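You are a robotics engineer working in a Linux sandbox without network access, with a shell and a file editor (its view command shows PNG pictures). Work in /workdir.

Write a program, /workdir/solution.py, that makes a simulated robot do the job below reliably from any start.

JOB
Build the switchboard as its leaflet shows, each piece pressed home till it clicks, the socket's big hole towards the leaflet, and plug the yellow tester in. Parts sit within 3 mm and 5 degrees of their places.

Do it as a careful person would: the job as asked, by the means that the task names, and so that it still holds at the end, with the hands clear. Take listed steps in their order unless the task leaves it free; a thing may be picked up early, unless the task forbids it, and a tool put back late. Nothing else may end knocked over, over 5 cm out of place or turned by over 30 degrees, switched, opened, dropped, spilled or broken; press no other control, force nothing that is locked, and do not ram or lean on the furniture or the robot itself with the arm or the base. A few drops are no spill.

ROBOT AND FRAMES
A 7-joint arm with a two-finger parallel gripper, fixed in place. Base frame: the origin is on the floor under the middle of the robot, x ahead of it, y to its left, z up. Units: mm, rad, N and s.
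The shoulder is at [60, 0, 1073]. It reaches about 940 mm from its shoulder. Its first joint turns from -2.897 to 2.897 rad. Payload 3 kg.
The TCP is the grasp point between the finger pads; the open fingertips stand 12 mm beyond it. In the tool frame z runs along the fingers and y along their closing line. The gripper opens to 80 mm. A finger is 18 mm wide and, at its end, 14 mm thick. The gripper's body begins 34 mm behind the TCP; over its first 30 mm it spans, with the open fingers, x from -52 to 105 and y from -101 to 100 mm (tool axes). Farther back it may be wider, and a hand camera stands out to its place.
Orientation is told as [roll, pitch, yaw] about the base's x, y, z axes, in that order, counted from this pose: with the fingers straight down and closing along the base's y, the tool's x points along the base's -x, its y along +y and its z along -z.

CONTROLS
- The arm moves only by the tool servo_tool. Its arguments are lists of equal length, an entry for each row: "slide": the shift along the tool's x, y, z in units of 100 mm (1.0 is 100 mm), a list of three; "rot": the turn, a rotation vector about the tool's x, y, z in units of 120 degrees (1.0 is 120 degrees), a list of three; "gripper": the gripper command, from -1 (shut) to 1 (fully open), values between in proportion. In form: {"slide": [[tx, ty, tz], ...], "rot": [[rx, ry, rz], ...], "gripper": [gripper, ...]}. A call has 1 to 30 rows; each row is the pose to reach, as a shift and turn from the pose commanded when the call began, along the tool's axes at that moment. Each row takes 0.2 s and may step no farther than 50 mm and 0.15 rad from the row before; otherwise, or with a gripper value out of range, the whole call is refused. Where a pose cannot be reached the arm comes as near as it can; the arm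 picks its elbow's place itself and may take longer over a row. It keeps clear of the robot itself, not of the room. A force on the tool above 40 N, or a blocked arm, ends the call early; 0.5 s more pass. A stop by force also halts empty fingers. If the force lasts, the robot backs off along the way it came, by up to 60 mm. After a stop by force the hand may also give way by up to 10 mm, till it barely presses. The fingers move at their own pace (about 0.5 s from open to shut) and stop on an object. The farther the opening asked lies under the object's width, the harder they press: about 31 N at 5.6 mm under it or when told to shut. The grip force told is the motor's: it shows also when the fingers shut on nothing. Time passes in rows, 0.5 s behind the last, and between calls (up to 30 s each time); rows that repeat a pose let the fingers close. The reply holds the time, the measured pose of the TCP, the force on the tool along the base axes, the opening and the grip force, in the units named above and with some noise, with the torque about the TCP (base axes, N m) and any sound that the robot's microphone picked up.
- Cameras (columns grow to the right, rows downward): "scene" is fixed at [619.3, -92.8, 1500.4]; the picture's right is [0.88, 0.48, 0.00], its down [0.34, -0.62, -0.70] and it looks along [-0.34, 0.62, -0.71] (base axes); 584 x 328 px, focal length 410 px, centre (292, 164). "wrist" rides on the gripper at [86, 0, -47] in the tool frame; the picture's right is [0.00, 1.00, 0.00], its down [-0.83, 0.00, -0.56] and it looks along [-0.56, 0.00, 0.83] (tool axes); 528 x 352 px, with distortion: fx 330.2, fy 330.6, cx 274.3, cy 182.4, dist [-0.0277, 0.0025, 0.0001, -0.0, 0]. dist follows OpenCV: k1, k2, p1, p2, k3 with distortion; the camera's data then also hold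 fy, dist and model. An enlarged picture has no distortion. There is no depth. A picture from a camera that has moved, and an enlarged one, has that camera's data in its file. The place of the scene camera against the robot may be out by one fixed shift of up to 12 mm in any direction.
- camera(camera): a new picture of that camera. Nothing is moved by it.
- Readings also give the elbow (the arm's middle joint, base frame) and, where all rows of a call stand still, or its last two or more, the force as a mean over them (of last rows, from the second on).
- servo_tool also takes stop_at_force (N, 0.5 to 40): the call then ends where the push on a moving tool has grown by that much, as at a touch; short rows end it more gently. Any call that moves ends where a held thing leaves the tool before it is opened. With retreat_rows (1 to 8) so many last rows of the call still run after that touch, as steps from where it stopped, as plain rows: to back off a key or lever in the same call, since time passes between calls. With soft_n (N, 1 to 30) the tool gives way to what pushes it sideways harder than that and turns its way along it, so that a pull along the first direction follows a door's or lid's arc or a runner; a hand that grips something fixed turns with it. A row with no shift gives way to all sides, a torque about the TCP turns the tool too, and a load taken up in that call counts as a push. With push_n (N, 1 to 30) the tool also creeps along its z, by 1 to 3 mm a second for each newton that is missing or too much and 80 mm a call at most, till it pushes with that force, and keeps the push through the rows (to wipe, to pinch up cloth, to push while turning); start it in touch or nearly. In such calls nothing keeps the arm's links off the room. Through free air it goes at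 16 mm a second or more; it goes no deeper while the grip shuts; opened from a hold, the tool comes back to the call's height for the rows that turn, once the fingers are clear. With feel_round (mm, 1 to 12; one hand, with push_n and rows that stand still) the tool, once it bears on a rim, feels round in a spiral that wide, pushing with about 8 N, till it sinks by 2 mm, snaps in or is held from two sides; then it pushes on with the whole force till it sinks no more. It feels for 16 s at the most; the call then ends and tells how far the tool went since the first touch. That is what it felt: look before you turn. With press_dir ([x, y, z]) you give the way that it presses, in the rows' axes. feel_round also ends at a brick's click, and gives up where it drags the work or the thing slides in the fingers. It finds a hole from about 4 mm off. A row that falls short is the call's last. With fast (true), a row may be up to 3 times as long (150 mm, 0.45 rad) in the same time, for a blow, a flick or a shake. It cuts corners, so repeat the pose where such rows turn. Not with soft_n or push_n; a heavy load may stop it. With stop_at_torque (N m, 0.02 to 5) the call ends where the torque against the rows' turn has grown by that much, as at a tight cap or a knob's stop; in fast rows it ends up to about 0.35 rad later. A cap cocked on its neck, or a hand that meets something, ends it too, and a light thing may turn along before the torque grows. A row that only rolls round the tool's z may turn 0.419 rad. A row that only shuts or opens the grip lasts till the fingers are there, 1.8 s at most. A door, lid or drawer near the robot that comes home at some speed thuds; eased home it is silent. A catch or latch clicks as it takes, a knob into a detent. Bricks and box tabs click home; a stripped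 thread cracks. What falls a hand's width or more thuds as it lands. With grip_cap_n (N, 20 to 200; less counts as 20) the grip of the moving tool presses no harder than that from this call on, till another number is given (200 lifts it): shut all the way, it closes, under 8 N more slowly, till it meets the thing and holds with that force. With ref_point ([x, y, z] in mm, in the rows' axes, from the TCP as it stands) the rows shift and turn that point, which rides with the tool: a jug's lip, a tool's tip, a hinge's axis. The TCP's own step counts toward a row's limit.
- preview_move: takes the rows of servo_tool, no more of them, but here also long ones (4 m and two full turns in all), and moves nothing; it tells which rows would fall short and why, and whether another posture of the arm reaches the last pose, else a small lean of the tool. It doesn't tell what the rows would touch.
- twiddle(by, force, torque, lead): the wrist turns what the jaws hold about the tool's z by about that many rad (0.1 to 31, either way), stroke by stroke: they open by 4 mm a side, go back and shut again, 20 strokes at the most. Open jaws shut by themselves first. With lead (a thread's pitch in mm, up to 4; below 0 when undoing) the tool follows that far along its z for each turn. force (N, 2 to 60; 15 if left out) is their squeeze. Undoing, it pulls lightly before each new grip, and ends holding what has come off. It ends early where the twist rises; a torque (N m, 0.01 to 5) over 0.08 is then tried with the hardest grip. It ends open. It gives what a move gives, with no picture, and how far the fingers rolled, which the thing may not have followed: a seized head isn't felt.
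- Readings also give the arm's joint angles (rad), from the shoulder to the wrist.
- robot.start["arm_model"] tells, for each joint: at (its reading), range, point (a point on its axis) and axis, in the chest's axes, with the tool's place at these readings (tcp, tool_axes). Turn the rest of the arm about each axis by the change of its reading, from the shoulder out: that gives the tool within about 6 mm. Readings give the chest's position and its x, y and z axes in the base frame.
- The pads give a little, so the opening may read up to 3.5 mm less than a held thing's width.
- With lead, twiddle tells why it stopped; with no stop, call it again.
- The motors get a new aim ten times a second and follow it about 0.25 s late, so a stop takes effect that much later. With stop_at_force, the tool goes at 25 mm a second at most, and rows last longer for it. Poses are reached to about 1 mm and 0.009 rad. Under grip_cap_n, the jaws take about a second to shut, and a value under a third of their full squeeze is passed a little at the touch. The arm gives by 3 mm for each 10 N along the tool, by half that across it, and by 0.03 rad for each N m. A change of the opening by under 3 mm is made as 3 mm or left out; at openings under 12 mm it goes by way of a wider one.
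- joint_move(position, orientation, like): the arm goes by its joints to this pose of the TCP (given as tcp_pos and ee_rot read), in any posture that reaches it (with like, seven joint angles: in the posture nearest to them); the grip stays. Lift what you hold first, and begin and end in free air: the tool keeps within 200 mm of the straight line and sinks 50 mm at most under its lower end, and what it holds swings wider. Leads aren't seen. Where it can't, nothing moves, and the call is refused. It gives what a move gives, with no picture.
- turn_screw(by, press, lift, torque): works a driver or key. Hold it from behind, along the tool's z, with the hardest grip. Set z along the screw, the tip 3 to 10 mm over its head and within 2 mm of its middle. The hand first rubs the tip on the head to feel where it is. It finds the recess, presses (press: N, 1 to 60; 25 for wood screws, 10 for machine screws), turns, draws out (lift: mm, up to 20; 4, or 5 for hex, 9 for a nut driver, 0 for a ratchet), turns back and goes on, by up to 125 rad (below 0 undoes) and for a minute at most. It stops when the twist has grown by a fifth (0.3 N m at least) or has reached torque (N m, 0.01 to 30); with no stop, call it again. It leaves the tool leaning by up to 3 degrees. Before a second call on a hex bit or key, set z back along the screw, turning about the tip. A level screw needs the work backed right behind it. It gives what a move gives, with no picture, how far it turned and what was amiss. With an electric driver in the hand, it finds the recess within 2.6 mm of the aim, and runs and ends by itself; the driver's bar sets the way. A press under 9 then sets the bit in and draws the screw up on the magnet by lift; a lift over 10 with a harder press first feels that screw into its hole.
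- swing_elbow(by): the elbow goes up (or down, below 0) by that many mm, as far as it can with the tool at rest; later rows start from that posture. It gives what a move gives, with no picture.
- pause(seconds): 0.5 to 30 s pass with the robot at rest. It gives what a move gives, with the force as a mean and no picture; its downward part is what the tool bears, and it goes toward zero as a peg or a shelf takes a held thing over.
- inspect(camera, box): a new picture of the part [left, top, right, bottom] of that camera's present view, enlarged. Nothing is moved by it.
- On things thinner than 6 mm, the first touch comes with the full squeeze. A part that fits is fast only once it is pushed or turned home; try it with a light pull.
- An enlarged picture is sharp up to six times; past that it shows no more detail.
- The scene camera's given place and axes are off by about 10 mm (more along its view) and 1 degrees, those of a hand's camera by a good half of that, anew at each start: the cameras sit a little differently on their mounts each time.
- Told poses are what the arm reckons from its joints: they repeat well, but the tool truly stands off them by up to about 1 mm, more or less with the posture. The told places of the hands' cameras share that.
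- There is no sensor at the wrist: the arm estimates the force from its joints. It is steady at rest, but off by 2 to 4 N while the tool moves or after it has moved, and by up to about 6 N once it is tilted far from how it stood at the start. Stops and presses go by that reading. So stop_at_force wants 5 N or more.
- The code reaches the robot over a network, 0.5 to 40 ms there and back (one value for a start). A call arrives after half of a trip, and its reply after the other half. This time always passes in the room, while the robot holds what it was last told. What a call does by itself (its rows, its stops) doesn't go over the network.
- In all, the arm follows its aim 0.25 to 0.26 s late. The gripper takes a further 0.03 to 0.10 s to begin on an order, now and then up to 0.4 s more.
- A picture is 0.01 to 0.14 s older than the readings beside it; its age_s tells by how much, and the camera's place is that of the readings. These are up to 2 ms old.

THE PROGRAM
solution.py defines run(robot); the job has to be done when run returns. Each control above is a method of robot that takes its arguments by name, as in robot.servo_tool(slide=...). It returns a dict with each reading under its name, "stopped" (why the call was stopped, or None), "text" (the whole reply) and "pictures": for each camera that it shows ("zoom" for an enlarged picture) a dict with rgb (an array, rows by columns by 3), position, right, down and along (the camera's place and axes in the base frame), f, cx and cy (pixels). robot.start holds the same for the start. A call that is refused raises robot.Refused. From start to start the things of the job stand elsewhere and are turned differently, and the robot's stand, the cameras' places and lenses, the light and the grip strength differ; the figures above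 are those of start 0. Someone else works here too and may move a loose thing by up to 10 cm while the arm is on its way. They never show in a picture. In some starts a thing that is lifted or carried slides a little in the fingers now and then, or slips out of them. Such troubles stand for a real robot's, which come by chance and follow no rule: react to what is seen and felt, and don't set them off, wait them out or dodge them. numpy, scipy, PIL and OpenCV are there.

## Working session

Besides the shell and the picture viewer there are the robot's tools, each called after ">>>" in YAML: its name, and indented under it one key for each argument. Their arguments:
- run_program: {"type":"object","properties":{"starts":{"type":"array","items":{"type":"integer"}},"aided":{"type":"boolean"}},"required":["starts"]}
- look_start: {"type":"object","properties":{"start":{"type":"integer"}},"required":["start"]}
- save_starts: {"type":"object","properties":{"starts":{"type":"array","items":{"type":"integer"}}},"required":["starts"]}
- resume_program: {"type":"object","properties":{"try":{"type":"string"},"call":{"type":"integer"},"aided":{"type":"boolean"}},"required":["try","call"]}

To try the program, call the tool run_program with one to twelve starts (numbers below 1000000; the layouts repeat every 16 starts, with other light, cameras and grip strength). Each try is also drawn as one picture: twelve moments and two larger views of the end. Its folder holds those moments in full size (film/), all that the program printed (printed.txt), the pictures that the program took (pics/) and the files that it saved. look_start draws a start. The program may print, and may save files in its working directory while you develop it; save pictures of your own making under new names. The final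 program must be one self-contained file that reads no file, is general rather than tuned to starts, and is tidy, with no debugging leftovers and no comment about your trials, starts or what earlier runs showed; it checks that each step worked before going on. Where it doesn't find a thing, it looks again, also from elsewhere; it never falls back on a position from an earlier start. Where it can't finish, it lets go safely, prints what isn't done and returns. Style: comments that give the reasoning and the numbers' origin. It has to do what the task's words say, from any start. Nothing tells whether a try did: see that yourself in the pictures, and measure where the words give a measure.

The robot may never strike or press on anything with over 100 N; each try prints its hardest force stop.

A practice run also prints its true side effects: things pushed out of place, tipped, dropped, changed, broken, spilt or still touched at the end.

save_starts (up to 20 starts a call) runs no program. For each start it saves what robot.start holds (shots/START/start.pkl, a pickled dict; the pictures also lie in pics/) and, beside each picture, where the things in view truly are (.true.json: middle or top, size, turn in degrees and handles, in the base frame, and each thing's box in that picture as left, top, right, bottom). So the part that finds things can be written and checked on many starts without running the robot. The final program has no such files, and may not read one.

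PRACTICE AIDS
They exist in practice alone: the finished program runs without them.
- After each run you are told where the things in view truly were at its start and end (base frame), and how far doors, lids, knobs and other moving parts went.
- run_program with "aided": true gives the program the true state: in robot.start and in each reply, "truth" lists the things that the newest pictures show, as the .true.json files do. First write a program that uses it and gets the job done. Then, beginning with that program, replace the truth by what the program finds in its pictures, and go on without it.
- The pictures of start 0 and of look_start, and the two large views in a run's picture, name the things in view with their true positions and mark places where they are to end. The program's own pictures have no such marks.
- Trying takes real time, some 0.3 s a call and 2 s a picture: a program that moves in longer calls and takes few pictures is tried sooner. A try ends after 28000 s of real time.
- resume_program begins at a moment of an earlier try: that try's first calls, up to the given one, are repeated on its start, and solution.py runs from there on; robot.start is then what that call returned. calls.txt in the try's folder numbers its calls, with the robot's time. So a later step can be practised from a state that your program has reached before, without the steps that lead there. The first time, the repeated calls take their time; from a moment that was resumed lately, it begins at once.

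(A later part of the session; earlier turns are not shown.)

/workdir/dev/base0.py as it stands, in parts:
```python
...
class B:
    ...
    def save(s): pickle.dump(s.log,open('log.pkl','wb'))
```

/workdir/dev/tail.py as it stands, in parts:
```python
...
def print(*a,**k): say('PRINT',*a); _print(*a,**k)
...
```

```bash
cd /workdir; cat src/i_grips.py src/b_shapes.py
```

```text
# ======================================================================
# Ways to hold the parts, and what to do with them
# ======================================================================
X, Y, Z = np.eye(3)


class Grip:
    """A pinch on a part, told in the part's axes.

    The fingers close along `closing` on two faces `width` apart, whose mean has the corners `face`.
    They lean by `lean` about that line (above 0 the camera rises) and reach `depth` mm under the
    faces' top; `gap` is the air beside each of them on the way down.
    """

    def __init__(self, closing, face, width, lean, depth, gap, cost):
        self.closing, self.face, self.width = closing, np.array(face, float), width
        self.lean, self.depth, self.opening = lean, depth, width + 2 * gap
        self.cost = cost + 1.5 * abs(lean)

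    def tool(self, T, height=0.0):
        """The tool's pose for the part at T, or `height` mm before it on the way down the faces."""
        y = T[:3, :3] @ self.closing
        x = unit(np.cross(y, -UP))
        down, face = np.cross(x, y), apply(T, self.face)
        tool = pose(face.mean(0), np.column_stack([x, y, down])) @ turn('y', self.lean) @ shift(z=-PAD)
        reached = (apply(tool, [(-9, 0, TIP), (9, 0, TIP)]) @ down).max() - (face @ down).min()
        return pose((self.depth - height - reached) * down) @ tool

    def points(self):
        return np.vstack([hand_points(self.opening), finger_points(self.width)])


# Leans that the hand's camera and the block on its back allow next to the table. A module needs
# 86 degrees to stand up; they are shared between picking it up and setting it down.
LEANS = deg([0, -7, 7, -14, 14, -20, 20, -26, -30, 30, 40, 46, 50])
DEPTHS = ((19, 0), (16, 0.1), (13, 0.4), (10, 0.9), (6.5, 1.6))     # and the price of a shallow hold
GAPS = ((7, 0), (3.5, 0.8))
TESTER_SIDE = ((0, 0, 6), (0, 0, 25))


def grips(shape, T):
    """All pinches of the shape at T whose closing line is about level, the cheapest first."""
    leans, depths, gaps = LEANS, DEPTHS, GAPS
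    if shape is GRID:
        # Through two windows, or at an end where the middle is out of reach. The fingers just fit.
        spans = [(x, 2 * PITCH + 2.4, 0.03 * abs(x)) for x in PITCH * np.arange(-2, 2)] + [(-104.5, 29, 3), (104.5, 29, 3)]
        faces = [(X, [(x, 0, GRID_TOP)], width, cost) for x, width, cost in spans]
        leans, depths, gaps = LEANS[:5], ((5, 0), (3.5, 1.5)), ((2, 0),)
    elif shape is COVER:
        # By one rail, and only just deep enough: the inner finger will hang over the modules.
        faces = [(Y, [(x, y, 12)], 22.5, abs(x) / 30) for x in (23, -23, 55, -55) for y in (-34.75, 34.75)]
        leans, depths, gaps = LEANS[:5], ((5.5, 0), (3, 2)), ((2.5, 0),)
    elif shape is TESTER:
        level = np.cross(T[2, :3], Z)
        first = heading(level) if np.linalg.norm(level) > 0.1 else 0.0
        faces = [(turn('z', first + a)[:3, 0], TESTER_SIDE, 2 * TESTER_RADIUS, 0) for a in deg(np.arange(0, 180, 15))]
        if abs(T[2, 2]) < 0.5:
            # Lying, its faces are the lines at the height of its axis. It can also be had between
            # its back and the tip of its big pin; a lean of the hand then rolls it.
            depths, (x, y, _, pin) = ((14, 0), (10, 0.2), (6.5, 0.9)), PINS[0]
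            faces.append((Z, [(x, y, (TESTER_TOP - pin) / 2)], TESTER_TOP + pin, 1))
        elif T[2, 2] < 0:           # overturned, its pins must stay clear of the hand
            depths = DEPTHS[1:]
    else:
        half = shape.high[0]
        faces = [(Y, [(x, 0, z) for x in (-half, half) for z in FLANGE], 45, 0)]
        faces += [(X, [(0, y + shove, z) for y in (-22.5, 22.5) for z in FLANGE], 2 * half, 0.2 + abs(shove) / 20)
                  for shove in ((0, -10, 10) if abs(T[2, 1]) < 0.5 else (0,))]
        if abs(T[2, 2]) < 0.5:      # lying, it can be taken by its body too
            faces += [(Y, [(x, 0, 11) for x in (1.4 - half, half - 1.4)], 41.6, 1)]
        elif T[2, 2] < 0:           # overturned, its plate is too near the table
            faces = [(closing, [(0, 0, 2.2), (0, 0, 20)], width, 0) for closing, width in ((Y, 41.6), (X, 2 * half - 2.7))]
        # Across the lane behind the box it may only be had between its foot and its face.
        faces += [(Z, [(x, 0, shape.middle[2]) for x in (1.4 - half, half - 1.4)], min(shape.high[2], 34.2), 2.5)]
    faces = [(sign * closing, *rest) for closing, *rest in faces for sign in (1, -1) if abs(T[2, :3] @ closing) < 0.37]
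    if shape is COVER:      # only an end shows where it is lengthwise, so the camera has to be on the nearer one's side
        faces = [(closing, face, width, cost + 5 * (closing[1] * face[0][0] > 0)) for closing, face, width, cost in faces]
    return sorted((Grip(closing, face, width, lean, depth, gap, cost + shallow + tight + 4 * abs(T[2, :3] @ closing))
                   for closing, face, width, cost in faces
                   for lean, (depth, shallow), (gap, tight) in itertools.product(leans, depths, gaps)),
                  key=lambda grip: grip.cost)


def landed(shape, T, floor):
    """Where a part comes to rest that is let go in touch with the floor: it rocks onto its nearest side."""
    up = T[2, :3]
    if shape is TESTER:
        side = -Z if up[2] < -0.65 else unit(up * [1, 1, 0] + 1e-6 * Y)
    else:
        sides = [LEVEL, OVERTURNED] + [turn(axis, sign * LYING) for axis in 'xy' for sign in (1, -1)]
        side = max((R[2, :3] for R in sides), key=lambda normal: normal @ up)
    corners = apply(T, shape.corners)
    pivot = corners[corners[:, 2].argmin()]
    T = pose(pivot, rotmat(unit(np.cross(T[:3, :3] @ side, UP)) * angle_between(side, up))) @ pose(-pivot) @ T
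    return raised(T, floor - apply(T, shape.corners)[:, 2].min())


class Move:
    """A pick, and the pose that the part is brought to: its seat, or a place on the table."""

    def __init__(self, part, grip, goal, mounts, cost):
        self.part, self.grip, self.goal, self.mounts, self.cost = part, grip, goal, mounts, cost


class Shove:
    """A level shift of a part by the shut fingers, which start at `tool`: on top of it or behind it."""
    GAP = 3.0           # the air between the part and fingers that come down behind it

    def __init__(self, part, tool, way, on_top, cost):
        self.part, self.tool, self.way, self.on_top, self.cost = part, tool, way, on_top, cost


class Planner:
    """Chooses the next move for a part in a terrain that holds everything but this part."""
    CRAMPED = {18.0: 0, 12.0: 0.1, 7.5: 0.3, 4.5: 0.8, 3.0: 1.8, 1.5: 4}       # by the room round the hand

    def __init__(self, pilot, scene, part, terrain):
        self.pilot, self.scene, self.part, self.shape, self.terrain = pilot, scene, part, part.shape, terrain

    def over_table(self, tool, grip):
        """Whether the fingers stay 2 mm over the table, and the hand, which is known less well, 5 mm."""
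        corners = np.vstack([apply(T, FINGER.corners) for T in finger_poses(grip.opening)])
        return self.terrain.lowest(corners, tool) > 2 and self.terrain.lowest(HAND.corners, tool) > 5

    def price(self, tool, grip, least=1.5):
        """What it costs to bring the hand straight down to a pose; infinite if it can't be done."""
        if not self.over_table(tool, grip):
            return np.inf
        # In the grid's windows the fingertips may touch its rest.
        room = self.terrain.room(grip.points(), raised(tool, 6 * (self.shape is GRID)))
        q = self.pilot.posture(tool, self.terrain) if room >= least else None
        if q is None or self.pilot.posture(raised(tool, 50), self.terrain) is None:
            return np.inf
        by_wall = room < 12 and self.terrain.room(HAND.corners, raised(tool, 220)) < 12
        failures = sum(alike(tool, setback, 20) for setback in self.scene.setbacks)
        return self.CRAMPED[room] + 0.5 * self.pilot.arm.strain(q) + 1.5 * failures + 3 * by_wall

    def seats(self, grip, G):
        """The seat poses that can be reached holding the part like this, with their costs."""
        slant = angle_between(G[:3, 2], -Z)
        if self.shape is TESTER:
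            fits = slant < deg(45) and grip.depth > 12
        elif self.shape in (GRID, COVER):
            fits = True
        else:   # neighbours and the grid leave only the upper part of the plate's ends free
            fits = slant < deg(13) and grip.closing[1] and grip.depth < FLANGE[1] - FLANGE[0]
        for seat in self.scene.seats(self.part) if fits else ():
            # The cover is let go as low as the inner finger can get; the less it drops the better.
            drop = self.terrain.sunk(apply(seat @ G, grip.points())) if self.shape is COVER else 0
            lift = 3 if self.shape is TESTER else 15
            yield seat, self.price(raised(seat @ G, lift), grip) + 4 * slant + 0.3 * drop

    def stances(self):
        """The ways the part may be set down, as (cost, pose), by how many more regrips it then needs."""
        if self.shape in (GRID, COVER):
            return [[(0, LEVEL)]]
        if self.shape is not TESTER:
            # A module tips over at 24 degrees sideways and 48 lengthwise, the socket at 48 either way.
            # Let go at half of that it rocks onto its foot; a steep one falls onto its side.
            broad, sides = ('yx', 'yx') if self.shape is SOCKET else ('x', 'y')
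            upright = [('y', 0, 0), ('y', 12, 0), ('x', 12, 0)] + [(axis, 24, 0.5) for axis in broad]
            lying = [(axis, 86 + more, more / 20) for axis in sides for more in (0, 15, 30)]
            return [[(cost, turn(axis, sign * deg(tilt))) for axis, tilt, cost in rank for sign in (1, -1)]
                    for rank in (upright, lying)]
        # The tester can't stand on its pins. From lying it is plugged in with the hand aslant, which
        # the board and the arm allow only if the right side was up. A regrip can roll it by 30 degrees.
        spins, good = spun(LEVEL, 10), []
        for spin in spins:
            T = turn('y', deg(90)) @ spin
            pinches = [Grip(sign * np.cross(T[2, :3], Z), TESTER_SIDE, 2 * TESTER_RADIUS, LEANS.max(), 14, 7, 0)
                       for sign in (1, -1)]
            good.append(any(cost < 4.5 for grip in pinches for _, cost in self.seats(grip, inv(T) @ grip.tool(T))))
        good = ndimage.minimum_filter1d(good, 3, mode='wrap')
        ranks = [ndimage.maximum_filter1d(good, size, mode='wrap') for size in (1, 7, 13, 19, 25)]
        return [[(0, turn('y', deg(tilt)) @ spin) for spin in itertools.compress(spins, rank) for tilt in (90, 74, 106)]
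                for rank in ranks]

    def mount(self, T):
        """The best move straight from T to the seat, or None."""
        best = None
        for grip in grips(self.shape, T):
            if best and grip.cost > best.cost:
                break
            tool = grip.tool(T)
            seat, cost = min(self.seats(grip, inv(T) @ tool), key=lambda s: s[1], default=(None, np.inf))
            cost += grip.cost
            if cost < (best.cost if best else np.inf):
                cost += self.price(tool, grip)
                if cost < (best.cost if best else np.inf):
                    best = Move(self.part, grip, seat, True, cost)
        return best

    def stance(self, grip, G, stances):
        """The least awkward of the stances for setting the part down held like this, and its cost."""
        options = []
        for k, (cost, R) in enumerate(stances):
            _, sideways, down = np.clip(-R[2, :3] @ G[:3, :3], -1, 1)
            if abs(sideways) < 0.3 and down > 0.4:
                options.append((cost + max(np.arccos(down), 0.7) + 3 * abs(sideways) + 0.001 * k, R))
        return next(((cost, R) for cost, R in sorted(options, key=lambda option: option[0])
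                     if self.over_table(self.terrain.table @ resting(self.shape, R) @ G, grip)), (np.inf, None))

    def picks(self, T, stances):
        """The four cheapest grips at T that allow one of the stances, as (cost, grip, stance)."""
        found = []
        for grip in grips(self.shape, T):
            if len(found) == 4 and grip.cost + 0.7 > found[-1][0]:
                break
            tool = grip.tool(T)
            if self.over_table(tool, grip):
                cost, stance = self.stance(grip, inv(T) @ tool, stances)
                cost += grip.cost + (self.price(tool, grip) if stance is not None else 0)
                if cost < np.inf:
                    found = sorted(found + [(cost, grip, stance)], key=lambda f: f[0])[:4]
        return found

    def spots(self, near):
        """Free places on the table between the robot and the box, the roomy and near ones first."""
        free = cv2.distanceTransform(np.uint8(self.terrain.heights < -1), cv2.DIST_L2, 3) * Terrain.CELL
        local = np.array([(x, y, 0) for x in range(-225, 246, 30) for y in range(-305, -94, 30)], float)
        room, spots = free[Terrain.cells(local)], apply(self.terrain.table, local)
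        reach = np.linalg.norm((spots - self.pilot.arm.shoulder)[:, :2], axis=1)
        # A part that slips may bounce 10 cm, so keep twice that from the table's edge; the hand wants room by the wall.
        exposed = np.maximum(self.scene.edge + 200 - local[:, 1], 0) + np.maximum(self.scene.wall + 150 - local[:, 0], 0)
        cost = (np.maximum(75 - room, 0) / 25 + np.linalg.norm((spots - near)[:, :2], axis=1) / 200
                + np.abs(reach - 520) / 200 + exposed / 60)
        for setback in self.scene.setbacks:
            cost += 3 * (np.linalg.norm(spots - setback[:3, 3], axis=1) < 70)
        return [(cost[k], spots[k]) for k in np.argsort(cost) if room[k] > min(self.shape.radius, 50) + 8]

    def lay(self, grip, G, stance, near, goes_on=None):
        """The best pose on the table for the part held like this, from which `goes_on` is true; and its cost."""
        options = []
        for spot_cost, spot in self.spots(near):
            if len(options) >= 12 and spot_cost + 1 > min(cost for cost, _ in options):
                break
            for R in spun(stance, 20):
                T = pose(spot) @ resting(self.shape, R)
                turned = abs(wrap(heading((T @ G)[:3, 1]) - heading((self.part.T @ G)[:3, 1])))
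                cost = spot_cost + 0.2 * turned + self.price(T @ G, grip, 7.5)
                if cost < np.inf:
                    options.append((cost, T))
        options.sort(key=lambda option: option[0])
        return next(((cost, T) for cost, T in options[:40]
                     if goes_on is None or goes_on(landed(self.shape, T, self.terrain.table[2, 3]))), (np.inf, None))

    def shift_over(self):
        """The best move to a free place, and into a stance from which the fewest further moves are needed."""
        T, ranks = self.part.T, self.stances()
        tests = [self.mount] + [lambda laid, better=better: self.picks(laid, better) for better in ranks]
        for stances, goes_on in zip(ranks, tests):
            best = None
            for cost, grip, stance in self.picks(T, stances):
                if best is None or cost + 1 < best.cost:
                    more, goal = self.lay(grip, inv(T) @ grip.tool(T), stance, self.part.middle, goes_on)
                    if goal is not None and (best is None or cost + more < best.cost):
                        best = Move(self.part, grip, goal, False, cost + more)
            if best:
                return best
        return None

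    def ease(self, T=None, limit=np.inf):
        """The cost of the easiest way to take the part up. Where there is none it is 12 and more,
        by how much of the table within 50 mm is taken: freeing a part may need several steps."""
        T = self.part.T if T is None else T
        around = apply(T, self.shape.middle) + np.vstack([ring(r, 0, n=24) for r in (30, 40, 50)])
        limit = min(limit, 12 + 20 * np.mean(self.terrain.height_at(around) > self.terrain.table[2, 3]))
        for grip in grips(self.shape, T):
            if grip.cost < limit:
                limit = min(limit, grip.cost + self.price(grip.tool(T), grip))
        return limit

    def shove(self, limit):
        """The best way to push or draw the part to where it is easier to take than `limit`, or None."""
        T, best = self.part.T, None
        outline = apply(T, self.shape.points)
        ground = max(self.terrain.table[2, 3], outline[:, 2].min()) + 2
        topples = self.shape is TESTER and T[2, 2] > 0.5
        for distance, angle in itertools.product((20, 40, 65, 95), deg(np.arange(0, 360, 20))):
            way = distance * np.array([np.cos(angle), np.sin(angle), 0])
            # It may start in touch with something, but has to come clear of it at once.
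            swept = np.vstack([outline + t * unit(way) for t in np.arange(5, distance + 6, 5)])
            if (self.terrain.height_at(swept) > np.maximum(swept[:, 2], ground)).any():
                continue
            # Fingertips on top hold hardly better than the table does, unless the part rolls.
            rolls = self.shape is TESTER and abs(T[2, 2]) < 0.5 and abs(T[:3, 2] @ unit(way)) < 0.4
            effort = 1 + distance / 80 + 6 * topples + 0.7 * self.part.shoves
            cost = effort + self.ease(pose(way) @ T, limit - effort)
            for on_top, risk in ((False, 1.5 * rolls), (True, 2 * (not rolls))):
                tool = self._shover(way, on_top) if cost + risk < limit - 0.01 else None
                if tool is not None:
                    best, limit = Shove(self.part, tool, way, on_top, cost + risk), cost + risk
        return best

    def _shover(self, way, on_top):
        """Where the shut fingers start: on the part's top, or on the ground behind it. None if they can't."""
        ahead, corners = unit(way), apply(self.part.T, self.shape.corners)
        middle = apply(self.part.T, TESTER_BODY.middle if self.shape is TESTER else self.shape.middle)
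        pinch, options = Grip(Y, [middle], 0, 0, 0, 0, 0), [(np.inf, None)]
        for lean, R in itertools.product(LEANS[:7], spun(turn('z', heading(ahead)) @ DOWN, 30 if on_top else 90)):
            R = R @ turn('y', lean)
            if on_top:
                tool = pose((*middle[:2], corners[:, 2].max())) @ R @ shift(9 * np.sign(lean), 0, -TIP)
            else:
                points = apply(R, hand_points(0))
                height = corners[:, 2].min() + 4 - points[:, 2].min()
                low = points[points[:, 2] + height < corners[:, 2].max() + 1]
                behind = (low @ ahead).max() - ((corners - middle) @ ahead).min() + Shove.GAP
                if np.abs(low[:, :2]).max() > 40:      # more than the fingers would reach the part
                    continue
                tool = pose((*(middle - behind * ahead)[:2], height)) @ R
            stroke = way + Shove.GAP * ahead
            cost = 3 * abs(lean) + max(self.price(pose(t * stroke) @ tool, pinch, 3) for t in (0, 0.33, 0.67, 1))
            options.append((cost, tool if cost < np.inf else None))
        return min(options, key=lambda option: option[0])[1]
# ======================================================================
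# The kit. Sizes were measured in calibrated close-ups, to about 0.3 mm.
# In the board's frame the origin is the middle of the box's rim, x runs
# from the light switches to the socket and y points at the leaflet.
# ======================================================================
BOX_HEIGHT = 50.0               # the rim above the table
PITCH = 22.8                    # from one window of the grid to the next
GRID_TOP = 6.0
FLANGE = (22.7, 31.0)           # a module's face plate: lower and upper side above its foot
PEGS = ((-106.0, 0.0), (106.0, 20.0))
# The socket's holes and the tester's pins: x, y, radius and length of the pin.
PINS = ((0.0, 12.5, 3.5, 20.6), (9.53, -9.72, 2.5, 15.9), (-9.53, -9.72, 2.5, 15.9))
TESTER_RADIUS, TESTER_TOP = 21.0, 28.0

BOX = Shape(frame(119, 42, 96, 38, -39, 0, 'white')
            + [brick(-96, 96, -38, 38, -39, -33, 'white'),
               brick(-135, 135, -54, 54, -BOX_HEIGHT, -39, 'brown')]
            + [lathe([(2.9, 0), (2.9, 3.2), (1.9, 4.3)], 'dark', x, y) for x, y in PEGS])
GRID = Shape(frame(119, 42, 90, 21.2, 0, GRID_TOP, 'dark')
             + [brick(x - 1.2, x + 1.2, -21.2, 21.2, 0, GRID_TOP, 'dark') for x in PITCH * np.arange(-3, 3)],
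             [(rect(3.5, 3.5, GRID_TOP, x, y), 'hole') for x, y in PEGS])
COVER = Shape(frame(123, 46, 92.8, 23.5, 6, 12, 'brown') + frame(123, 46, 120, 43, 0, 6, 'brown'))
REST_HEIGHT = {GRID: 14.0, COVER: 6.0}      # the wooden rests that these two come on
TESTER_BODY = Shape([lathe([(20, 0), (TESTER_RADIUS, 1), (TESTER_RADIUS, 25), (18, TESTER_TOP)], 'yellow', n=32)], step=2)
TESTER = Shape(TESTER_BODY.solids
               + [lathe([(r - 0.9, -length), (r, 1.2 - length), (r, 0)], 'brass', x, y, 12)
                  for x, y, r, length in PINS]
               + [lathe([(2.5, TESTER_TOP), (2.5, TESTER_TOP + 0.8)], 'glass', x, 8, 12) for x in (-10, 0, 10)],
               step=2)
PIN_BLOCK = Shape([brick(-24, 24, -24, 24, 0, 23, 'wood')],
                  [(ring(r + 0.8, 23, x, y), 'hole') for x, y, r, _ in PINS])


def module(half_width, colour, extras=(), marks=()):
    """A dark body with a chamfered foot under a face plate that is 45 mm long."""
    x, y = half_width - 1.35, 20.8
    body = Solid(rect(x - 2, y - 2, 0) + rect(x, y, 2.2) + rect(x, y, FLANGE[0]), 'dark')
    plate = brick(-half_width, half_width, -22.5, 22.5, *FLANGE, colour)
    return Shape([body, plate, *extras], marks, step=2)


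def rocker(colour):
    """Two wedges that meet in a shallow V."""
    return [Solid([(x, v, z) for x in (-8.5, 8.5) for v, z in ((0, 31), (0, 32.4), (y, 31), (y, 34.7))], colour)
            for y in (-17, 17)]


def button(radius, colour):
    return [lathe([(radius, 31), (radius, 33.4), (radius - 0.8, 34.2)], colour)]


SWITCH = module(11.1, 'white', rocker('white'))
BELL = module(11.1, 'blue', button(7.3, 'white'))
BREAKER = module(11.1, 'dark', button(5, 'orange'))
LAMP = module(11.1, 'green', button(6, 'green'))
POWER = module(11.1, 'red', rocker('red'))
SOCKET = module(22.5, 'white', marks=[(ring(r + 0.35, 31, x, y), 'hole') for x, y, r, _ in PINS])

MODULES = (SWITCH, BELL, BREAKER, LAMP, POWER, SOCKET)
```

```bash
cd /workdir; ls runs | tail -20; ls runs/021_start43 | head -50; tail -80 runs/021_start43/verbose.txt | cut -c1-220; cat dev/tail.py
```

```text
017_start42
017_start46
017_start47
018_start33
018_start34
018_start36
018_start37
018_start39
018_start40
019_start33
019_start34
019_start37
019_start40
020_start39
021_start32
021_start35
021_start38
021_start41
021_start42
021_start43
calls.txt
film
film.png
log.pkl
ov_011.jpg
ov_012.jpg
ov_013.jpg
ov_014.jpg
ov_015.jpg
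ov_016.jpg
ov_017.jpg
ov_018.jpg
ov_019.jpg
ov_020.jpg
ov_021.jpg
ov_022.jpg
ov_023.jpg
ov_024.jpg
ov_025.jpg
ov_026.jpg
ov_027.jpg
ov_028.jpg
ov_029.jpg
ov_030.jpg
ov_031.jpg
ov_032.jpg
ov_033.jpg
ov_034.jpg
ov_035.jpg
ov_036.jpg
ov_037.jpg
ov_038.jpg
ov_039.jpg
ov_040.jpg
ov_041.jpg
ov_042.jpg
ov_043.jpg
ov_044.jpg
ov_045.jpg
pics
printed.txt
solution.py
states.pkl
verbose.txt
267 p27 PICK circuit breaker [ -32. -211.   10.] tilt 86 y w45 l-14 d16 o59
272 p28  confirm 1.7mm 0.4d sup 0.83 share 0.60 
279 p28  w 44.2
279 p28 LAY [ -43. -212.    2.]
283 p29  inhand [ 0.1 -0.   0.1] [-0. -0.  0.] sup 0.93
289 p29 --- state
289 p29 PICK circuit breaker [ -44. -212.   18.] tilt 0 y w45 l0 d6.5 o59
293 p30  confirm 1.4mm 0.1d sup 0.82 share 0.68 
300 p30  w 44.0
300 p30 MOUNT
310 p31  inhand [ 0.   0.  -0.1] [-0.1  0.5 -0.1] sup 0.75 [-0.1  0.6 -0. ] 0.80
314 p31  feel short [ 0.4  0.9 14.6] STOP
315 p31  HEARD  snap
315 p31  STOPPED stopped in row 8: it sank and bears again, or is held from two sides; the commanded pose is now the measured one
316 p31  press ['feel_round'] [ -0.4  -0.1 -14.1] z 19.1 clicks 5
318 p31 --- state
318 p31 PICK pilot lamp [ -97. -131.   11.] tilt 86 y w45 l-14 d19 o59
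325 p32  confirm 1.2mm 1.4d sup 0.82 share 0.89 
332 p32  w 44.4
332 p32 LAY [ -71. -185.    2.]
338 p33  inhand [ 0.1 -0.   0.2] [-0.1 -0.1 -0.2] sup 0.88
342 p33  feel short [-0.  -0.7  0.8] STOP
344 p33 --- state
344 p33 PICK pilot lamp [ -71. -185.   18.] tilt 0 y w45 l0 d6.5 o59
349 p34  confirm 1.3mm 0.5d sup 0.77 share 0.92 
356 p34  w 44.0
356 p34 MOUNT
363 p35  inhand [-0.1  0.   0. ] [ 0.1 -0.8  0.1] sup 0.81 [ 0.1  0.7 -0.1] 0.82
367 p35  feel short [-0.3  0.5  8. ] STOP
368 p35  HEARD  snap
369 p35  press ['soft_n'] [ 0.4  0.3 -7.2] z 20.0 clicks 6
371 p35 --- state
371 p35 PICK power switch [  95. -187.   11.] tilt 84 y w45 l-14 d19 o59
377 p36  confirm 1.1mm 2.2d sup 0.80 share 0.85 
384 p36  w 44.2
384 p36 LAY [ 108. -156.    2.]
393 p37  inhand [ 0.1 -0.   0.1] [ 0.4 -0.  -0.2] sup 0.63
399 p37 --- state
399 p37 PICK power switch [ 108. -156.   18.] tilt 0 y w45 l0 d6.5 o59
404 p38  confirm 1.1mm 0.3d sup 0.75 share 0.91 
411 p38  w 44.0
411 p38 MOUNT
418 p39  inhand [0.  0.  0.1] [0.2 0.7 0.3] sup 0.81 [0.1 0.5 0. ] 0.83
422 p39  feel short [-0.1  0.3 14.6] STOP
423 p39  HEARD  snap
423 p39  STOPPED stopped in row 8: it sank and bears again, or is held from two sides; the commanded pose is now the measured one
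424 p39  press ['feel_round'] [ -0.1   0.4 -13.7] z 19.6 clicks 7
426 p39 --- state
426 p39 PICK socket [-27. 111.  15.] tilt 0 y w45 l7 d6.5 o59
430 p40  confirm 0.9mm 0.9d sup 0.91 share 0.83 
437 p40  w 44.7
437 p40 MOUNT
448 p41  inhand [ 0.4 -0.   0. ] [-0.4  0.1 -0.4] sup 0.84 [ 0.5 -0.  -0.1] 0.74
453 p41  HEARD  snap
454 p41  press ['soft_n'] [-0.3 -0.7 -1.3] z 20.7 clicks 8
456 p41 --- state
456 p41 PICK cover [299. -52.   9.] tilt 4 y w22 l-7 d5.5 o28
465 p42  confirm 1.5mm 1.1d sup 0.79 share 0.78 
472 p42  w 21.8
472 p42 MOUNT
486 p43  inhand [-0.4 -0.   0.3] [-1.6 -0.1 -0. ] sup 0.93 [0.4 0.5 0.3] 0.64
492 p43 PRESS cover
499 p43  HEARD  snap
500 p43  press [] [ 0.2  0.1 -1.1] z 25.3 clicks 9
501 p43 --- state
501 p43 PICK tester [-117.   69.   22.] tilt 15 x w42 l7 d16 o56
511 p44  confirm 2.0mm 1.4d sup 0.78 share 0.84 
518 p44  HEARD  pop
518 p44  w 41.6
518 p44 MOUNT
525 p45  inhand [ 0.  -0.   0.2] [ 0.3 -0.1 -0.5] sup 0.82 [-0.5 -0.1  0.2] 0.43
529 p45  feel short [ 1.   0.6 16.9] STOP
530 p45  HEARD  snap
530 p45  STOPPED stopped in row 8: it sank and bears again, or is held from two sides; the commanded pose is now the measured one
531 p45  press ['feel_round'] [  1.    1.  -14.3] z 37.9 clicks 10
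533 p45 PRESS tester
543 p45  press [] [ 0.5  0.4 -0.2] z 55.1 clicks 10
544 p45 BACKOUT
545 p45 PRINT The switchboard is built.
545 p45 peak MB 461 cpu 76


import pickle, time, traceback
LOG=[]; SHOTS=[]
np.set_printoptions(precision=2,suppress=True,linewidth=170)
def _overlay(v,things,others=()):
    im=np.ascontiguousarray((255*np.clip(v.rgb/max(np.percentile(v.rgb,99.5),1),0,1)**0.75).astype(np.uint8))
    for s,T in things:
        i=seen_edges(v,s,T,[t for t in things if t[1] is not T]+list(others))
        h=s.tangents[i]*s.lengths[i,None]*0.2
        for a,b in zip(v.project(apply(T,s.points[i]-h)),v.project(apply(T,s.points[i]+h))):
            cv2.line(im,tuple((a*16).astype(int).tolist()),tuple((b*16).astype(int).tolist()),(255,0,255),1,cv2.LINE_AA,4)
    return im
def shot(tag,things):
    if not LOG: return
    v=LOG[-1]['view']; im=_overlay(v,things)
    cv2.putText(im,tag,(4,14),0,0.5,(255,255,0),1,cv2.LINE_AA); cv2.imwrite('ov_%03d.jpg'%(len(LOG)-1),im[...,::-1]); LOG[-1]['things']=[(NAMES[s],T) for s,T in things]; LOG[-1]['tag']=tag
NAMES={v:k for k,v in list(globals().items()) if isinstance(v,Shape)}
_pic=Hand.picture
def _picture(self,*a,**k):
    v=_pic(self,*a,**k); LOG and LOG[-1].pop('view',0); LOG.append(dict(view=v,pic=dict(rgb=v.rgb,position=v.told[:3,3],right=v.told[:3,0],down=v.told[:3,1],along=v.told[:3,2],f=v.told_f,cx=v.centre[0]+.5,cy=v.centre[1]+.5),T=self.T,opening=self.opening,q=self.q,lens=self.lens.error.copy(),call=CALLS[0])); return v
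Hand.picture=_picture
CALLS=[0]
class Spy:
    def __init__(s,r): s.r=r; s.start=r.start; s.Refused=r.Refused
    def __getattr__(s,n):
        f=getattr(s.r,n)
        def g(**k):
            CALLS[0]+=1; return f(**k)
        return g
def dump():
    pickle.dump([{k:x for k,x in e.items() if k!='view'} for e in LOG],open('log.pkl','wb'))
def state(h,S):
    return dict(call=CALLS[0],lens=h.lens.error.copy(),asked=h.asked,scene={k:(v.astype(np.int16) if k=='clutter' else v) for k,v in S.__dict__.items() if k not in('parts','block')},parts=[{k:v for k,v in p.__dict__.items() if k not in ('shape',)} for p in S.parts+[S.block]])
def restore(h,st):
    S=Scene(st['scene']['board']); S.__dict__.update(st['scene']); S.clutter=S.clutter.astype(np.float32); h.lens.error=st['lens'].copy(); h.lens.freeze(); h.asked=st['asked']
    for p,d in zip(S.parts+[S.block],st['parts']): p.__dict__.update(d)
    return S

def _wrap(cls,name,before=None,after=None):
    f=getattr(cls,name)
    def g(self,*a,**k):
        c=before(self,*a,**k) if before else None
        try: return f(self,*a,**k)
        finally:
            if after: after(self,c,*a,**k)
    setattr(cls,name,g)
JOB=[None]; STATES={}; VERBOSE=[]
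def say(*a): open('verbose.txt','a').write(' '.join(str(x) for x in (CALLS[0],f'p{len(LOG)-1}')+a)+'\n')
def loc(p): L=inv(JOB[0].scene.table)@p.T; return f'{apply(L,p.shape.middle).round()} tilt {np.degrees(np.arccos(L[2,2].clip(-1,1))):.0f}'
def _conf(s,c,p): shot('confirm',[(p.shape,p.T)]); b=max(LAST,key=lambda x:x.support); say(' confirm %.1fmm %.1fd sup %.2f share %.2f'%(apart(c,p.T)[0],np.degrees(apart(c,p.T)[1]),b.support,b.share),'NO' if p.T is c else '')
_wrap(Surveyor,'confirm',lambda s,p:p.T,_conf)
_wrap(Surveyor,'examine',lambda s,p,*a:p.T,lambda s,c,p,*a:(shot('examine',[(p.shape,p.T)]),say(' examine',p.name,loc(p),'%.1fmm %.1fd'%(apart(c,p.T)[0],np.degrees(apart(c,p.T)[1])))) if p.T is not None else say(' examine LOST',p.name))
_fe=fit_edges; FITS=[None]
def fit_edges(fits,*a,**k):
    if k.get('lens') is not None: FITS[0]=fits
    return _fe(fits,*a,**k)
def _lih0(s,*a): FITS[0]=None; return s.hold
def _lih(s,c,*a):
    if FITS[0] is None: return
    f,b=(FITS[0]+[None])[:2]; shot('hand',[(x.shape,x.T) for x in FITS[0] if x and NAMES.setdefault(x.shape,'built')]); R=s.hand.T[:3,:3]; d=np.r_[apply(f.T,f.shape.middle)-apply(s.hand.T@c,f.shape.middle),rotvec(f.T[:3,:3]@(s.hand.T@c)[:3,:3].T)]
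    LOG[-1]['prior']=c; say(' inhand',(d[:3]@R).round(1),np.degrees(d[3:]@R).round(1),'sup %.2f'%f.support,*((b.strayed()[:3].round(1),'%.2f'%b.support) if b else ()))
_wrap(Handler,'look_in_hand',_lih0,_lih)
_wrap(Handler,'pick',lambda s,p,g:say('PICK',p.name,loc(p),'xyz'[np.abs(g.closing).argmax()],f'w{g.width:.0f} l{np.degrees(g.lean):.0f} d{g.depth} o{g.opening:.0f}'),lambda s,c,p,g:say(' w',s.hand.opening))
_wrap(Handler,'shove',lambda s,v:say('SHOVE',v.part.name,loc(v.part),'top' if v.on_top else 'behind',(v.way@s.scene.board[:3,:3]).round()))
_wrap(Handler,'set_down',lambda s,g,*a:say('LAY',(inv(s.scene.table)@g)[:3,3].round()))
_wrap(Handler,'mount',lambda s,g:say('MOUNT'))
_wrap(Handler,'press_home',lambda s,p,*a:say('PRESS',p.name))
_wrap(Handler,'back_out',lambda s:say('BACKOUT'))
_wrap(Surveyor,'_map',None,lambda s,c,v:say('MAP missing',[p.name for p in s.scene.parts+[s.scene.block] if p.T is None]))
_wrap(Hand,'feel',None,lambda s,c,T,*a:say(' feel short',(s.T-T)[:3,3].round(1),'STOP') if s.reading['stopped'] else None)
_hp=Hand.press
def _hp1(s,*a,**k):
    c=s.T; d=_hp(s,*a,**k); say(' press',list(k),(d-c)[:3,3].round(1),'z %.1f'%(inv(JOB[0].scene.board)@d)[2,3],'clicks',s.clicks); return d
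Hand.press=_hp1
_si=Sighting.__init__
LAST=[]
def _si1(s,*a,**k): _si(s,*a,**k); LAST.append(s); del LAST[:-7]
Sighting.__init__=_si1
_note0=Hand._note
def _note1(s,r):
    if 'heard' in r['text']: say(' HEARD',r['text'].partition('heard:')[2].split('\n')[0])
    if r['stopped'] and 'as was asked' not in r['stopped']: say(' STOPPED',r['stopped'][:150])
    return _note0(s,r)
Hand._note=_note1
def _ns(s): STATES[CALLS[0]]=state(s.hand,s.scene); say('--- state')
_wrap(Job,'next_step',_ns)
_print=print
def print(*a,**k): say('PRINT',*a); _print(*a,**k)
_run=run
RESUME=None
def run(robot):
    robot=Spy(robot); init=Job.__init__
    def init2(s,r): init(s,r); JOB[0]=s
    Job.__init__=init2
    if RESUME:
        st=pickle.loads(RESUME); CALLS[0]=st['call']; robot.start.setdefault('pictures',{}).setdefault('wrist',dict(rgb=np.zeros((352,528,3)),f=330.,cx=270.,cy=180.))
        def fl(s,*a): s.ready=True; s.scene=restore(s.hand,st); s.pilot.terrain=s.scene.terrain()
        Surveyor.first_look=fl
    try: _run(robot)
    except Exception: traceback.print_exc(file=__import__('sys').stdout); say(traceback.format_exc())
    finally:
        dump(); pickle.dump(STATES,open('states.pkl','wb')); say('peak MB',__import__('resource').getrusage(0).ru_maxrss//1024,'cpu',round(time.process_time()))
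```

```bash
cd /workdir; ls runs/021_start43/film; sed -n 508,532p runs/021_start43/calls.txt | cut -c1-260; python - <<'E'
from PIL import Image
import glob
ims=[Image.open(f'runs/021_start43/ov_{k:03d}.jpg') for k in (43,44,45)]+[Image.open('shots/43/pics/'+sorted(__import__('os').listdir('shots/43/pics'))[1])] if 0 else [Image.open(f'runs/021_start43/ov_{k:03d}.jpg') for k in (12,43,44,45)]
W=max(i.width for i in ims);H=max(i.height for i in ims)
o=Image.new('RGB',(2*W,2*H))
for k,i in enumerate(ims): o.paste(i,(k%2*W,k//2*H))
o.save('/tmp/a.png'); print(o.size)
E
```

```text
00_0s.png
01_23s.png
02_81s.png
03_122s.png
04_154s.png
05_192s.png
06_253s.png
07_312s.png
08_387s.png
09_479s.png
10_629s.png
11_752s.png
508 704.8 s joint_move
509 706.4 s joint_move
510 707.3 s servo_tool
511 707.3 s inspect
512 709.3 s servo_tool
513 710.0 s servo_tool
514 710.7 s servo_tool
515 711.5 s servo_tool
516 714.2 s servo_tool
517 715.1 s servo_tool
518 717.1 s servo_tool
519 718.5 s servo_tool
520 719.6 s joint_move
521 720.5 s servo_tool
522 721.3 s servo_tool
523 722.0 s servo_tool
524 722.8 s servo_tool
525 722.8 s inspect
526 723.9 s servo_tool
527 724.7 s servo_tool
528 725.4 s servo_tool
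529 727.6 s servo_tool
530 731.4 s servo_tool
531 732.1 s servo_tool
532 733.0 s servo_tool
(1056, 708)
```

View /tmp/a.png

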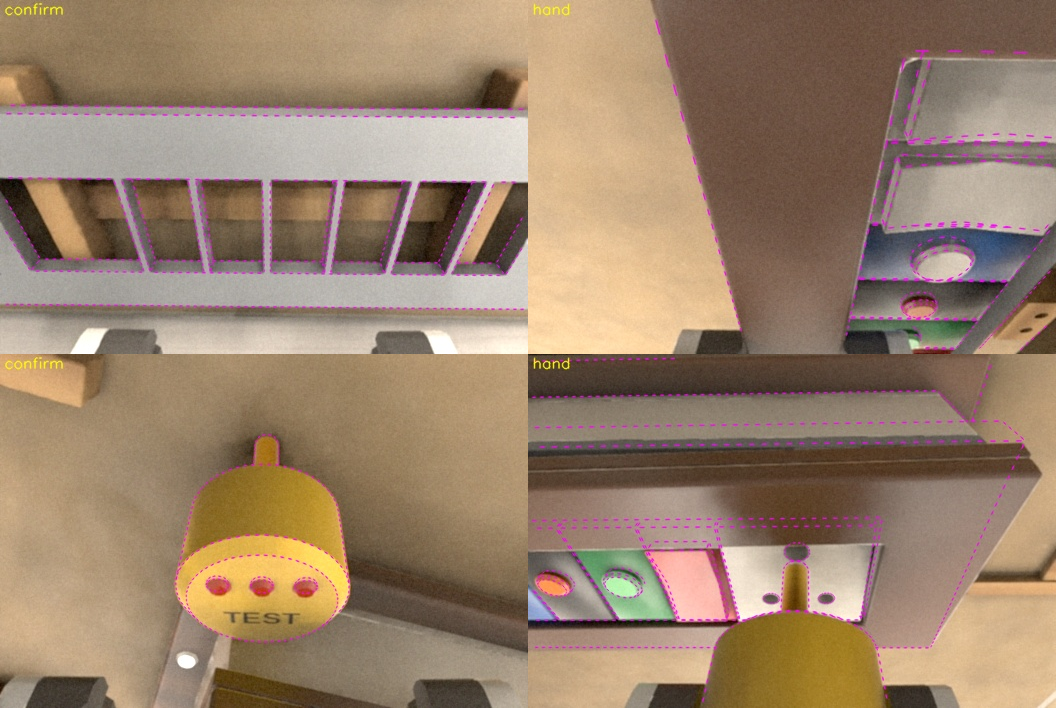

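```bash
cd /workdir; cat runs/021_start32/verbose.txt | cut -c1-170 | grep -v -e '--- state' | awk 'NR<=75 || NR>150' | head -190
```

```text
33 p8  feel short [-0.1 -0.6  5.5] STOP
48 p11  examine tester [99. 67. 27.] tilt 11 1.1mm 6.5d
48 p11 MAP missing []
48 p11 PICK tester [99. 67. 27.] tilt 11 y w42 l-7 d6.5 o56
57 p12  confirm 1.9mm 1.1d sup 0.77 share 0.84 
64 p12  w 41.2
64 p12 LAY [ 138. -212.   20.]
71 p13  inhand [0.2 0.  0.3] [-0.6  0.3 -0.4] sup 0.67
75 p13  feel short [ 0.2 -0.3  3.5] STOP
77 p13 PICK grid [-234.   -2.   16.] tilt 0 x w48 l-7 d5 o52
82 p14  confirm 1.0mm 0.2d sup 0.85 share 0.87 
89 p14  w 46.9
89 p14 MOUNT
97 p15  inhand [1.  0.  0.9] [ 0.  -0.9  0. ] sup 0.79 [1.4 0.8 0.6] 0.58
101 p15  feel short [-0.4 -0.1  3.3] STOP
102 p15  HEARD  snap
103 p15  press ['soft_n'] [ 0.5  0.1 -4. ] z 13.1 clicks 1
105 p15 PICK first light switch [-133.   90.   16.] tilt 1 x w22 l14 d13 o36
113 p16  confirm 1.5mm 1.2d sup 0.68 share 0.72 
120 p16  STOPPED stopped in row 7: the held thing left the tool; the commanded pose is now the measured one
120 p16  feel short [-0.1 -0.1  0. ] STOP
120 p16  w 11.8
120 p16 PRINT Looking again: the first light switch is not properly in the fingers
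120 p16 BACKOUT
156 p25  examine tester [ 129. -214.   23.] tilt 90 1.1mm 4.8d
156 p25 MAP missing []
156 p25 PICK first light switch [-132.   90.   17.] tilt 0 x w22 l14 d13 o36
164 p26  confirm 1.4mm 1.6d sup 0.71 share 0.68 
171 p26  w 21.3
171 p26 LAY [-105. -245.    0.]
178 p27  inhand [-0.2 -0.  -0.1] [-0.3 -0.5 -0.2] sup 0.70
182 p27  feel short [-0.1 -0.4  2.4] STOP
184 p27 PICK first light switch [-105. -245.   18.] tilt 0 y w45 l0 d6.5 o59
188 p28  confirm 0.9mm 0.3d sup 0.72 share 0.85 
195 p28  w 43.8
195 p28 MOUNT
197 p28  STOPPED the held thing left the tool; the commanded pose is now the measured one
197 p28 PRINT Looking again: a move was stopped: the held thing left the tool; the commanded pose is now the measured one
197 p28 BACKOUT
217 p34 MAP missing ['tester']
217 p34 PICK first light switch [-109. -228.   16.] tilt 1 y w45 l0 d6.5 o59
221 p35  confirm 2.1mm 0.9d sup 0.65 share 0.83 
228 p35  w 43.9
228 p35 MOUNT
236 p36  inhand [ 0.1 -0.   0. ] [ 0.3 -0.2  0.1] sup 0.66 [ 0.5 -0.1  0.2] 0.78
240 p36  feel short [ 0.6  0.  15.4] STOP
241 p36  HEARD  snap
241 p36  STOPPED stopped in row 8: it sank and bears again, or is held from two sides; the commanded pose is now the measured one
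242 p36  press ['feel_round'] [  0.3   0.3 -14.5] z 19.9 clicks 2
244 p36 PRINT Looking again: there is no way to take the second light switch
244 p36 BACKOUT
278 p45  examine tester [ 129. -214.   24.] tilt 89 1.6mm 5.1d
278 p45 MAP missing []
278 p45 PRINT Looking again: there is no way to take the second light switch
278 p45 BACKOUT
316 p54  examine tester [ 130. -214.   24.] tilt 90 3.8mm 2.8d
327 p57  examine pilot lamp [-52. -73.  12.] tilt 85 5.4mm 1.1d
339 p60  examine power switch [  12. -189.   12.] tilt 84 3.1mm 2.0d
348 p63  examine circuit breaker [-167. -169.   11.] tilt 85 5.0mm 8.9d
348 p63 MAP missing []
348 p63 PRINT Looking again: there is no way to take the second light switch
348 p63 BACKOUT
385 p72  examine tester [ 130. -214.   23.] tilt 90 2.8mm 4.9d
385 p72 MAP missing []
385 p72 PICK second light switch [319. -31.  11.] tilt 82 y w45 l30 d19 o59
391 p73  confirm 2.9mm 0.9d sup 0.67 share 0.89 
398 p73  w 44.2
398 p73 LAY [ 208. -210.   10.]
402 p74  inhand [0.1 0.  0.3] [ 0.1 -0.5  0.4] sup 0.60
406 p74  feel short [0.2 0.2 2.4] STOP
408 p74 PICK second light switch [ 225. -215.   12.] tilt 86 y w45 l-20 d19 o59
413 p75  confirm 1.1mm 0.2d sup 0.75 share 0.82 
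420 p75  w 44.2
420 p75 LAY [ 228. -213.    2.]
425 p76  inhand [ 0.3 -0.   0.1] [-0.2  0.1  0.3] sup 0.67
712 p97 MOUNT
718 p97  STOPPED the held thing left the tool; the commanded pose is now the measured one
718 p97 PRINT Looking again: a move was stopped: the held thing left the tool; the commanded pose is now the measured one
718 p97 BACKOUT
752 p106  examine tester [ 129. -214.   23.] tilt 89 0.4mm 2.4d
752 p106 MAP missing []
752 p106 PRINT Looking again: there is no way to take the socket
752 p106 BACKOUT
790 p115  examine tester [ 130. -215.   23.] tilt 89 1.0mm 0.6d
790 p115 MAP missing ['socket']
790 p115 PRINT Looking again: the socket is not to be seen
790 p115 BACKOUT
828 p124  examine tester [ 130. -215.   23.] tilt 89 1.0mm 2.6d
838 p127  examine socket [ 136. -454.   30.] tilt 22 16.6mm 101.3d
838 p127 MAP missing []
838 p127 PRINT Looking again: there is no way to take the socket
838 p127 BACKOUT
872 p136  examine tester [ 130. -215.   24.] tilt 90 19.0mm 57.3d
872 p136 MAP missing ['socket']
872 p136 PRINT Looking again: the socket is not to be seen
872 p136 BACKOUT
907 p145  examine tester [ 130. -215.   23.] tilt 89 1.2mm 4.2d
917 p148  examine socket [-76.  31.  22.] tilt 135 11.7mm 89.9d
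917 p148 MAP missing []
917 p148 PRINT Looking again: there is no way to take the socket
917 p148 BACKOUT
918 p148 PRINT Not done: socket, cover, tester
918 p148 peak MB 498 cpu 380
```

```bash
cd /workdir; cat dev/lib.py dev/t_drop2.py dev/ov.py dev/ed.py; cat src/e_arm.py | sed -n 100,190p
```

```text
import glob,sys,pickle,json,os
sys.path.insert(0,'/workdir/dev')
for f in sorted(glob.glob('/workdir/src/*.py')): exec(compile(open(f).read(),f,'exec'))
from mont import mont
np.set_printoptions(precision=3,suppress=True,linewidth=170)
def overlay(v,things,k=1,others=()):
    im=(255*np.clip(v.rgb/max(np.percentile(v.rgb,99.5),1),0,1)**0.75).astype(np.uint8)
    if k!=1: im=cv2.resize(im,None,fx=k,fy=k,interpolation=cv2.INTER_CUBIC)
    im=np.ascontiguousarray(im)
    for s,T in things:
        i=seen_edges(v,s,T,[t for t in things if t[1] is not T]+list(others))
        h=s.tangents[i]*s.lengths[i,None]*0.25
        for a,b in zip(v.project(apply(T,s.points[i]-h)),v.project(apply(T,s.points[i]+h))):
            cv2.line(im,tuple((((a+.5)*k-.5)*16).astype(int).tolist()),tuple((((b+.5)*k-.5)*16).astype(int).tolist()),(255,0,255),1,cv2.LINE_AA,4)
    return im
PAL=np.array([(150,150,0),(255,150,80),(140,50,30),(30,30,30),(255,255,255),(0,0,255),(0,200,0),(255,0,0),(255,255,0),(255,0,255)],np.float32)
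def classes(v): return np.einsum('kij,kc->ijc',np.array(v.odds[:10]),PAL).astype(np.uint8)
def crop(v,things,p,r=45,size=220,others=()):
    im=overlay(v,things,3,others); c=(v.project(np.array(p))+.5)*3; h=r*float(v.scale(np.array(p)))*3
    M=np.array([[size/2/h,0,size/2-c[0]*size/2/h],[0,size/2/h,size/2-c[1]*size/2/h]])
    return cv2.warpAffine(im,M,(size,size),flags=cv2.INTER_LINEAR)
def runlog(r):
    if r not in runlog.cache: runlog.cache.clear(); runlog.cache[r]=runlog0(r)
    return runlog.cache[r]
runlog.cache={}
def runlog0(r):
    L=pickle.load(open(f'/workdir/runs/{r}/log.pkl','rb')); out=[]
    for e in L:
        lens=Lens(); lens.error=L[-1]['lens'].copy(); lens.freeze()
        v=View(e['pic'],lens,[(FINGER,e['T']@T) for T in finger_poses(e['opening'])]); v.e=e; out.append(v)
    return out
def runscene(r,call=None):
    S=pickle.load(open(f'/workdir/runs/{r}/states.pkl','rb')); st=S[max(k for k in S if call is None or k<=call)]
    s=Scene(st['scene']['board']); s.__dict__.update(st['scene']); s.clutter=s.clutter.astype(np.float32)
    for p,d in zip(s.parts+[s.block],st['parts']): p.__dict__.update(d)
    return s
from lib import *
import time
r=sys.argv[1]; L=runlog(r)
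def d(S,p): 
    if p.T is None: return None
    T=inv(S.table)@p.T; return apply(T,p.shape.middle).round(1),int(np.degrees(heading(T[:3,0]))),int(np.degrees(np.arccos(T[2,2].clip(-1,1))))
for spec in sys.argv[2:]:
    call,a,b,c,k=map(int,spec.split(','))
    S=runscene(r,call); S.board=raised(S.board,0.5*(r<'019')); views=[S.mask_floor(classify(v,S.white)) for v in L[a:c+1]]; p=S.parts[k]; t0=time.time()
    dbt=S.locate_all(views[:b-a+1]); print(spec,d(S,p),[q.name for q in dbt],[q.name for q in S.parts if q.T is None],round(time.time()-t0),flush=True)
    if c>b and p.T is not None:
        s=S.locate(p,views,p.middle,True); p.T=s and s.T; print('   close',d(S,p),s and (round(s.support,2),round(s.share,2)),round(time.time()-t0))
import sys,glob,cv2,numpy as np
fs=sorted(glob.glob(sys.argv[1]+'/ov_*.jpg')); a=sys.argv[2:]
cols=4; w=440
if a and a[0].startswith('c'): cols=int(a[0][1:]); w=min(528,1760//cols); a=a[1:]
if a: fs=[f for f in fs if any((int(x.split('-')[0])<=int(f[-7:-4])<=int(x.split('-')[-1])) for x in a)]
ims=[cv2.putText(cv2.resize(cv2.imread(f),(w,w*2//3),interpolation=cv2.INTER_AREA),f[-7:-4],(w-36,14),0,0.5,(0,255,255),1) for f in fs]
while len(ims)%cols: ims.append(np.zeros_like(ims[0]))
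cv2.imwrite('/tmp/a.png',np.vstack([np.hstack(ims[k:k+cols]) for k in range(0,len(ims),cols)]))
def sub(p,a,b):
    p='/workdir/'+p; s=open(p).read(); assert s.count(a)==1,(p,a,s.count(a)); open(p,'w').write(s.replace(a,b))
def cut(p,a,b,new):
    p='/workdir/'+p; s=open(p).read(); i=s.index(a); j=s.index(b,i) if b else len(s); open(p,'w').write(s[:i]+new+s[j:])
# The hand in tool axes: stated sizes, completed from pictures and from touching a table with it.
# The finger is the one on +y, with its pad at y = 0.
FINGER = Shape([Solid(rect(9, 7.25, TIP, y=7.25) + rect(10.5, 13.25, -24, y=13.25) + rect(10.5, 13.25, -36, y=13.25))])
HAND = Shape([Solid(rect(19, 98, -34) + rect(26, 102, -64) + rect(32, 104, -100) + rect(32, 104, -150)),
              brick(-53, -25, -45, 45, -90, -44),                                     # block on its back
              Solid([(x, y, z) for x, z in ((99, -42), (74, -54), (90, -78), (107, -62)) for y in (-14, 14)]),
              Solid([(x, y, z) for x, z in ((85, -60), (90, -75), (25, -82), (25, -100)) for y in (-7, 7)]),
              lathe([(47, -100), (47, -165)], 'white')], step=50)
FINGER_SKIN, HAND_SKIN = skin(FINGER.solids, 3.5), skin(HAND.solids, 7.0)
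CAMERA = pose((86, 0, -47), np.column_stack([(0, 1, 0), (-0.8271, 0, -0.562), (-0.562, 0, 0.8271)]))


def finger_poses(opening):
    return [turn('z', a) @ shift(y=opening / 2) for a in (0, np.pi)]


def finger_points(opening):
    return np.vstack([apply(T, FINGER_SKIN) for T in finger_poses(opening)])


def hand_points(opening):
    return np.vstack([finger_points(opening), HAND_SKIN])


class Terrain:
    """Heights of all that stands on the table, on a raster in the table's frame.

    A pose that is clear of it can always be left, and reached, straight up.
    """
    CELL = 1.5
    XS, YS = np.arange(-520, 720, CELL), np.arange(-640, 420, CELL)
    MARGINS = (1.5, 3.0, 4.5, 7.5, 12.0, 18.0)
    BARE = -1000.0
    BOWL = np.vstack([ring(1, 0, n=12), ring(0.7, -0.7, n=8), [(0, 0, -1)]])    # a ball's lower half

    def __init__(self, table, heights=None, things=()):
        self.table, self.back = table, inv(table)
        self.heights = (np.full((len(self.YS), len(self.XS)), self.BARE, np.float32)
                        if heights is None else heights.copy())
        for shape, T in things:
            for solid in shape.solids:
                self._draw(solid, self.back @ T)
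        self.grown, grown, last = [], self.heights, 0.0
        for margin in self.MARGINS:
            size = 2 * int(round((margin - last) / self.CELL)) + 1
            grown, last = cv2.dilate(grown, cv2.getStructuringElement(cv2.MORPH_ELLIPSE, (size, size))), margin
            self.grown.append(grown)

    def _draw(self, solid, T):
        i, j = self.cells(apply(T, solid.corners))
        rows, cols = slice(i.min(), i.max() + 1), slice(j.min(), j.max() + 1)
        normals = solid.planes[:, :3] @ T[:3, :3].T
        offsets = solid.planes[:, 3] - normals @ T[:3, 3] - 0.4
        nz = np.where(np.abs(normals[:, 2]) < 1e-6, 1e-6, normals[:, 2])
        z = -(self.XS[cols, None] * normals[:, 0] + self.YS[rows, None, None] * normals[:, 1] + offsets) / nz
        top, bottom = z[..., nz > 0].min(-1), z[..., nz < 0].max(-1)
        self.heights[rows, cols] = np.maximum(self.heights[rows, cols], np.where(top > bottom, top, self.BARE))

    @classmethod
    def cells(cls, local):
        return tuple(np.clip((local[..., k] - axis[0]) / cls.CELL + 0.5, 0, len(axis) - 1).astype(int)
                     for k, axis in ((1, cls.YS), (0, cls.XS)))

    def height_at(self, points):
        """The top of what stands under the points, in the base frame."""
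        return self.table[2, 3] + np.maximum(self.heights[self.cells(apply(self.back, points))], 0)

    def room(self, points, T=np.eye(4)):
        """The largest margin (mm) that the points keep from all things; the bare table is none of them."""
        local = apply(self.back @ T, points)
        cells, z, kept = self.cells(local), local[:, 2], 0.0
        for margin, grown in zip(self.MARGINS, self.grown):
            if (grown[cells] + 0.7 * margin > z).any():
                break
            kept = margin
        return kept

    def sunk(self, points):
        """How far the points would have to rise to be over everything."""
        return float((self.height_at(points) - points[:, 2]).max())

    def lowest(self, points, T=np.eye(4)):
        """The height of the lowest point over the table."""
        return float((points @ T[2, :3]).min() + T[2, 3] - self.table[2, 3])

    def clears_balls(self, balls, margin=10.0):
        points = (balls[:, None, :3] + (balls[:, None, 3:] + margin) * self.BOWL).reshape(-1, 3)
        return bool((points[:, 2] > self.height_at(points)).all())
```

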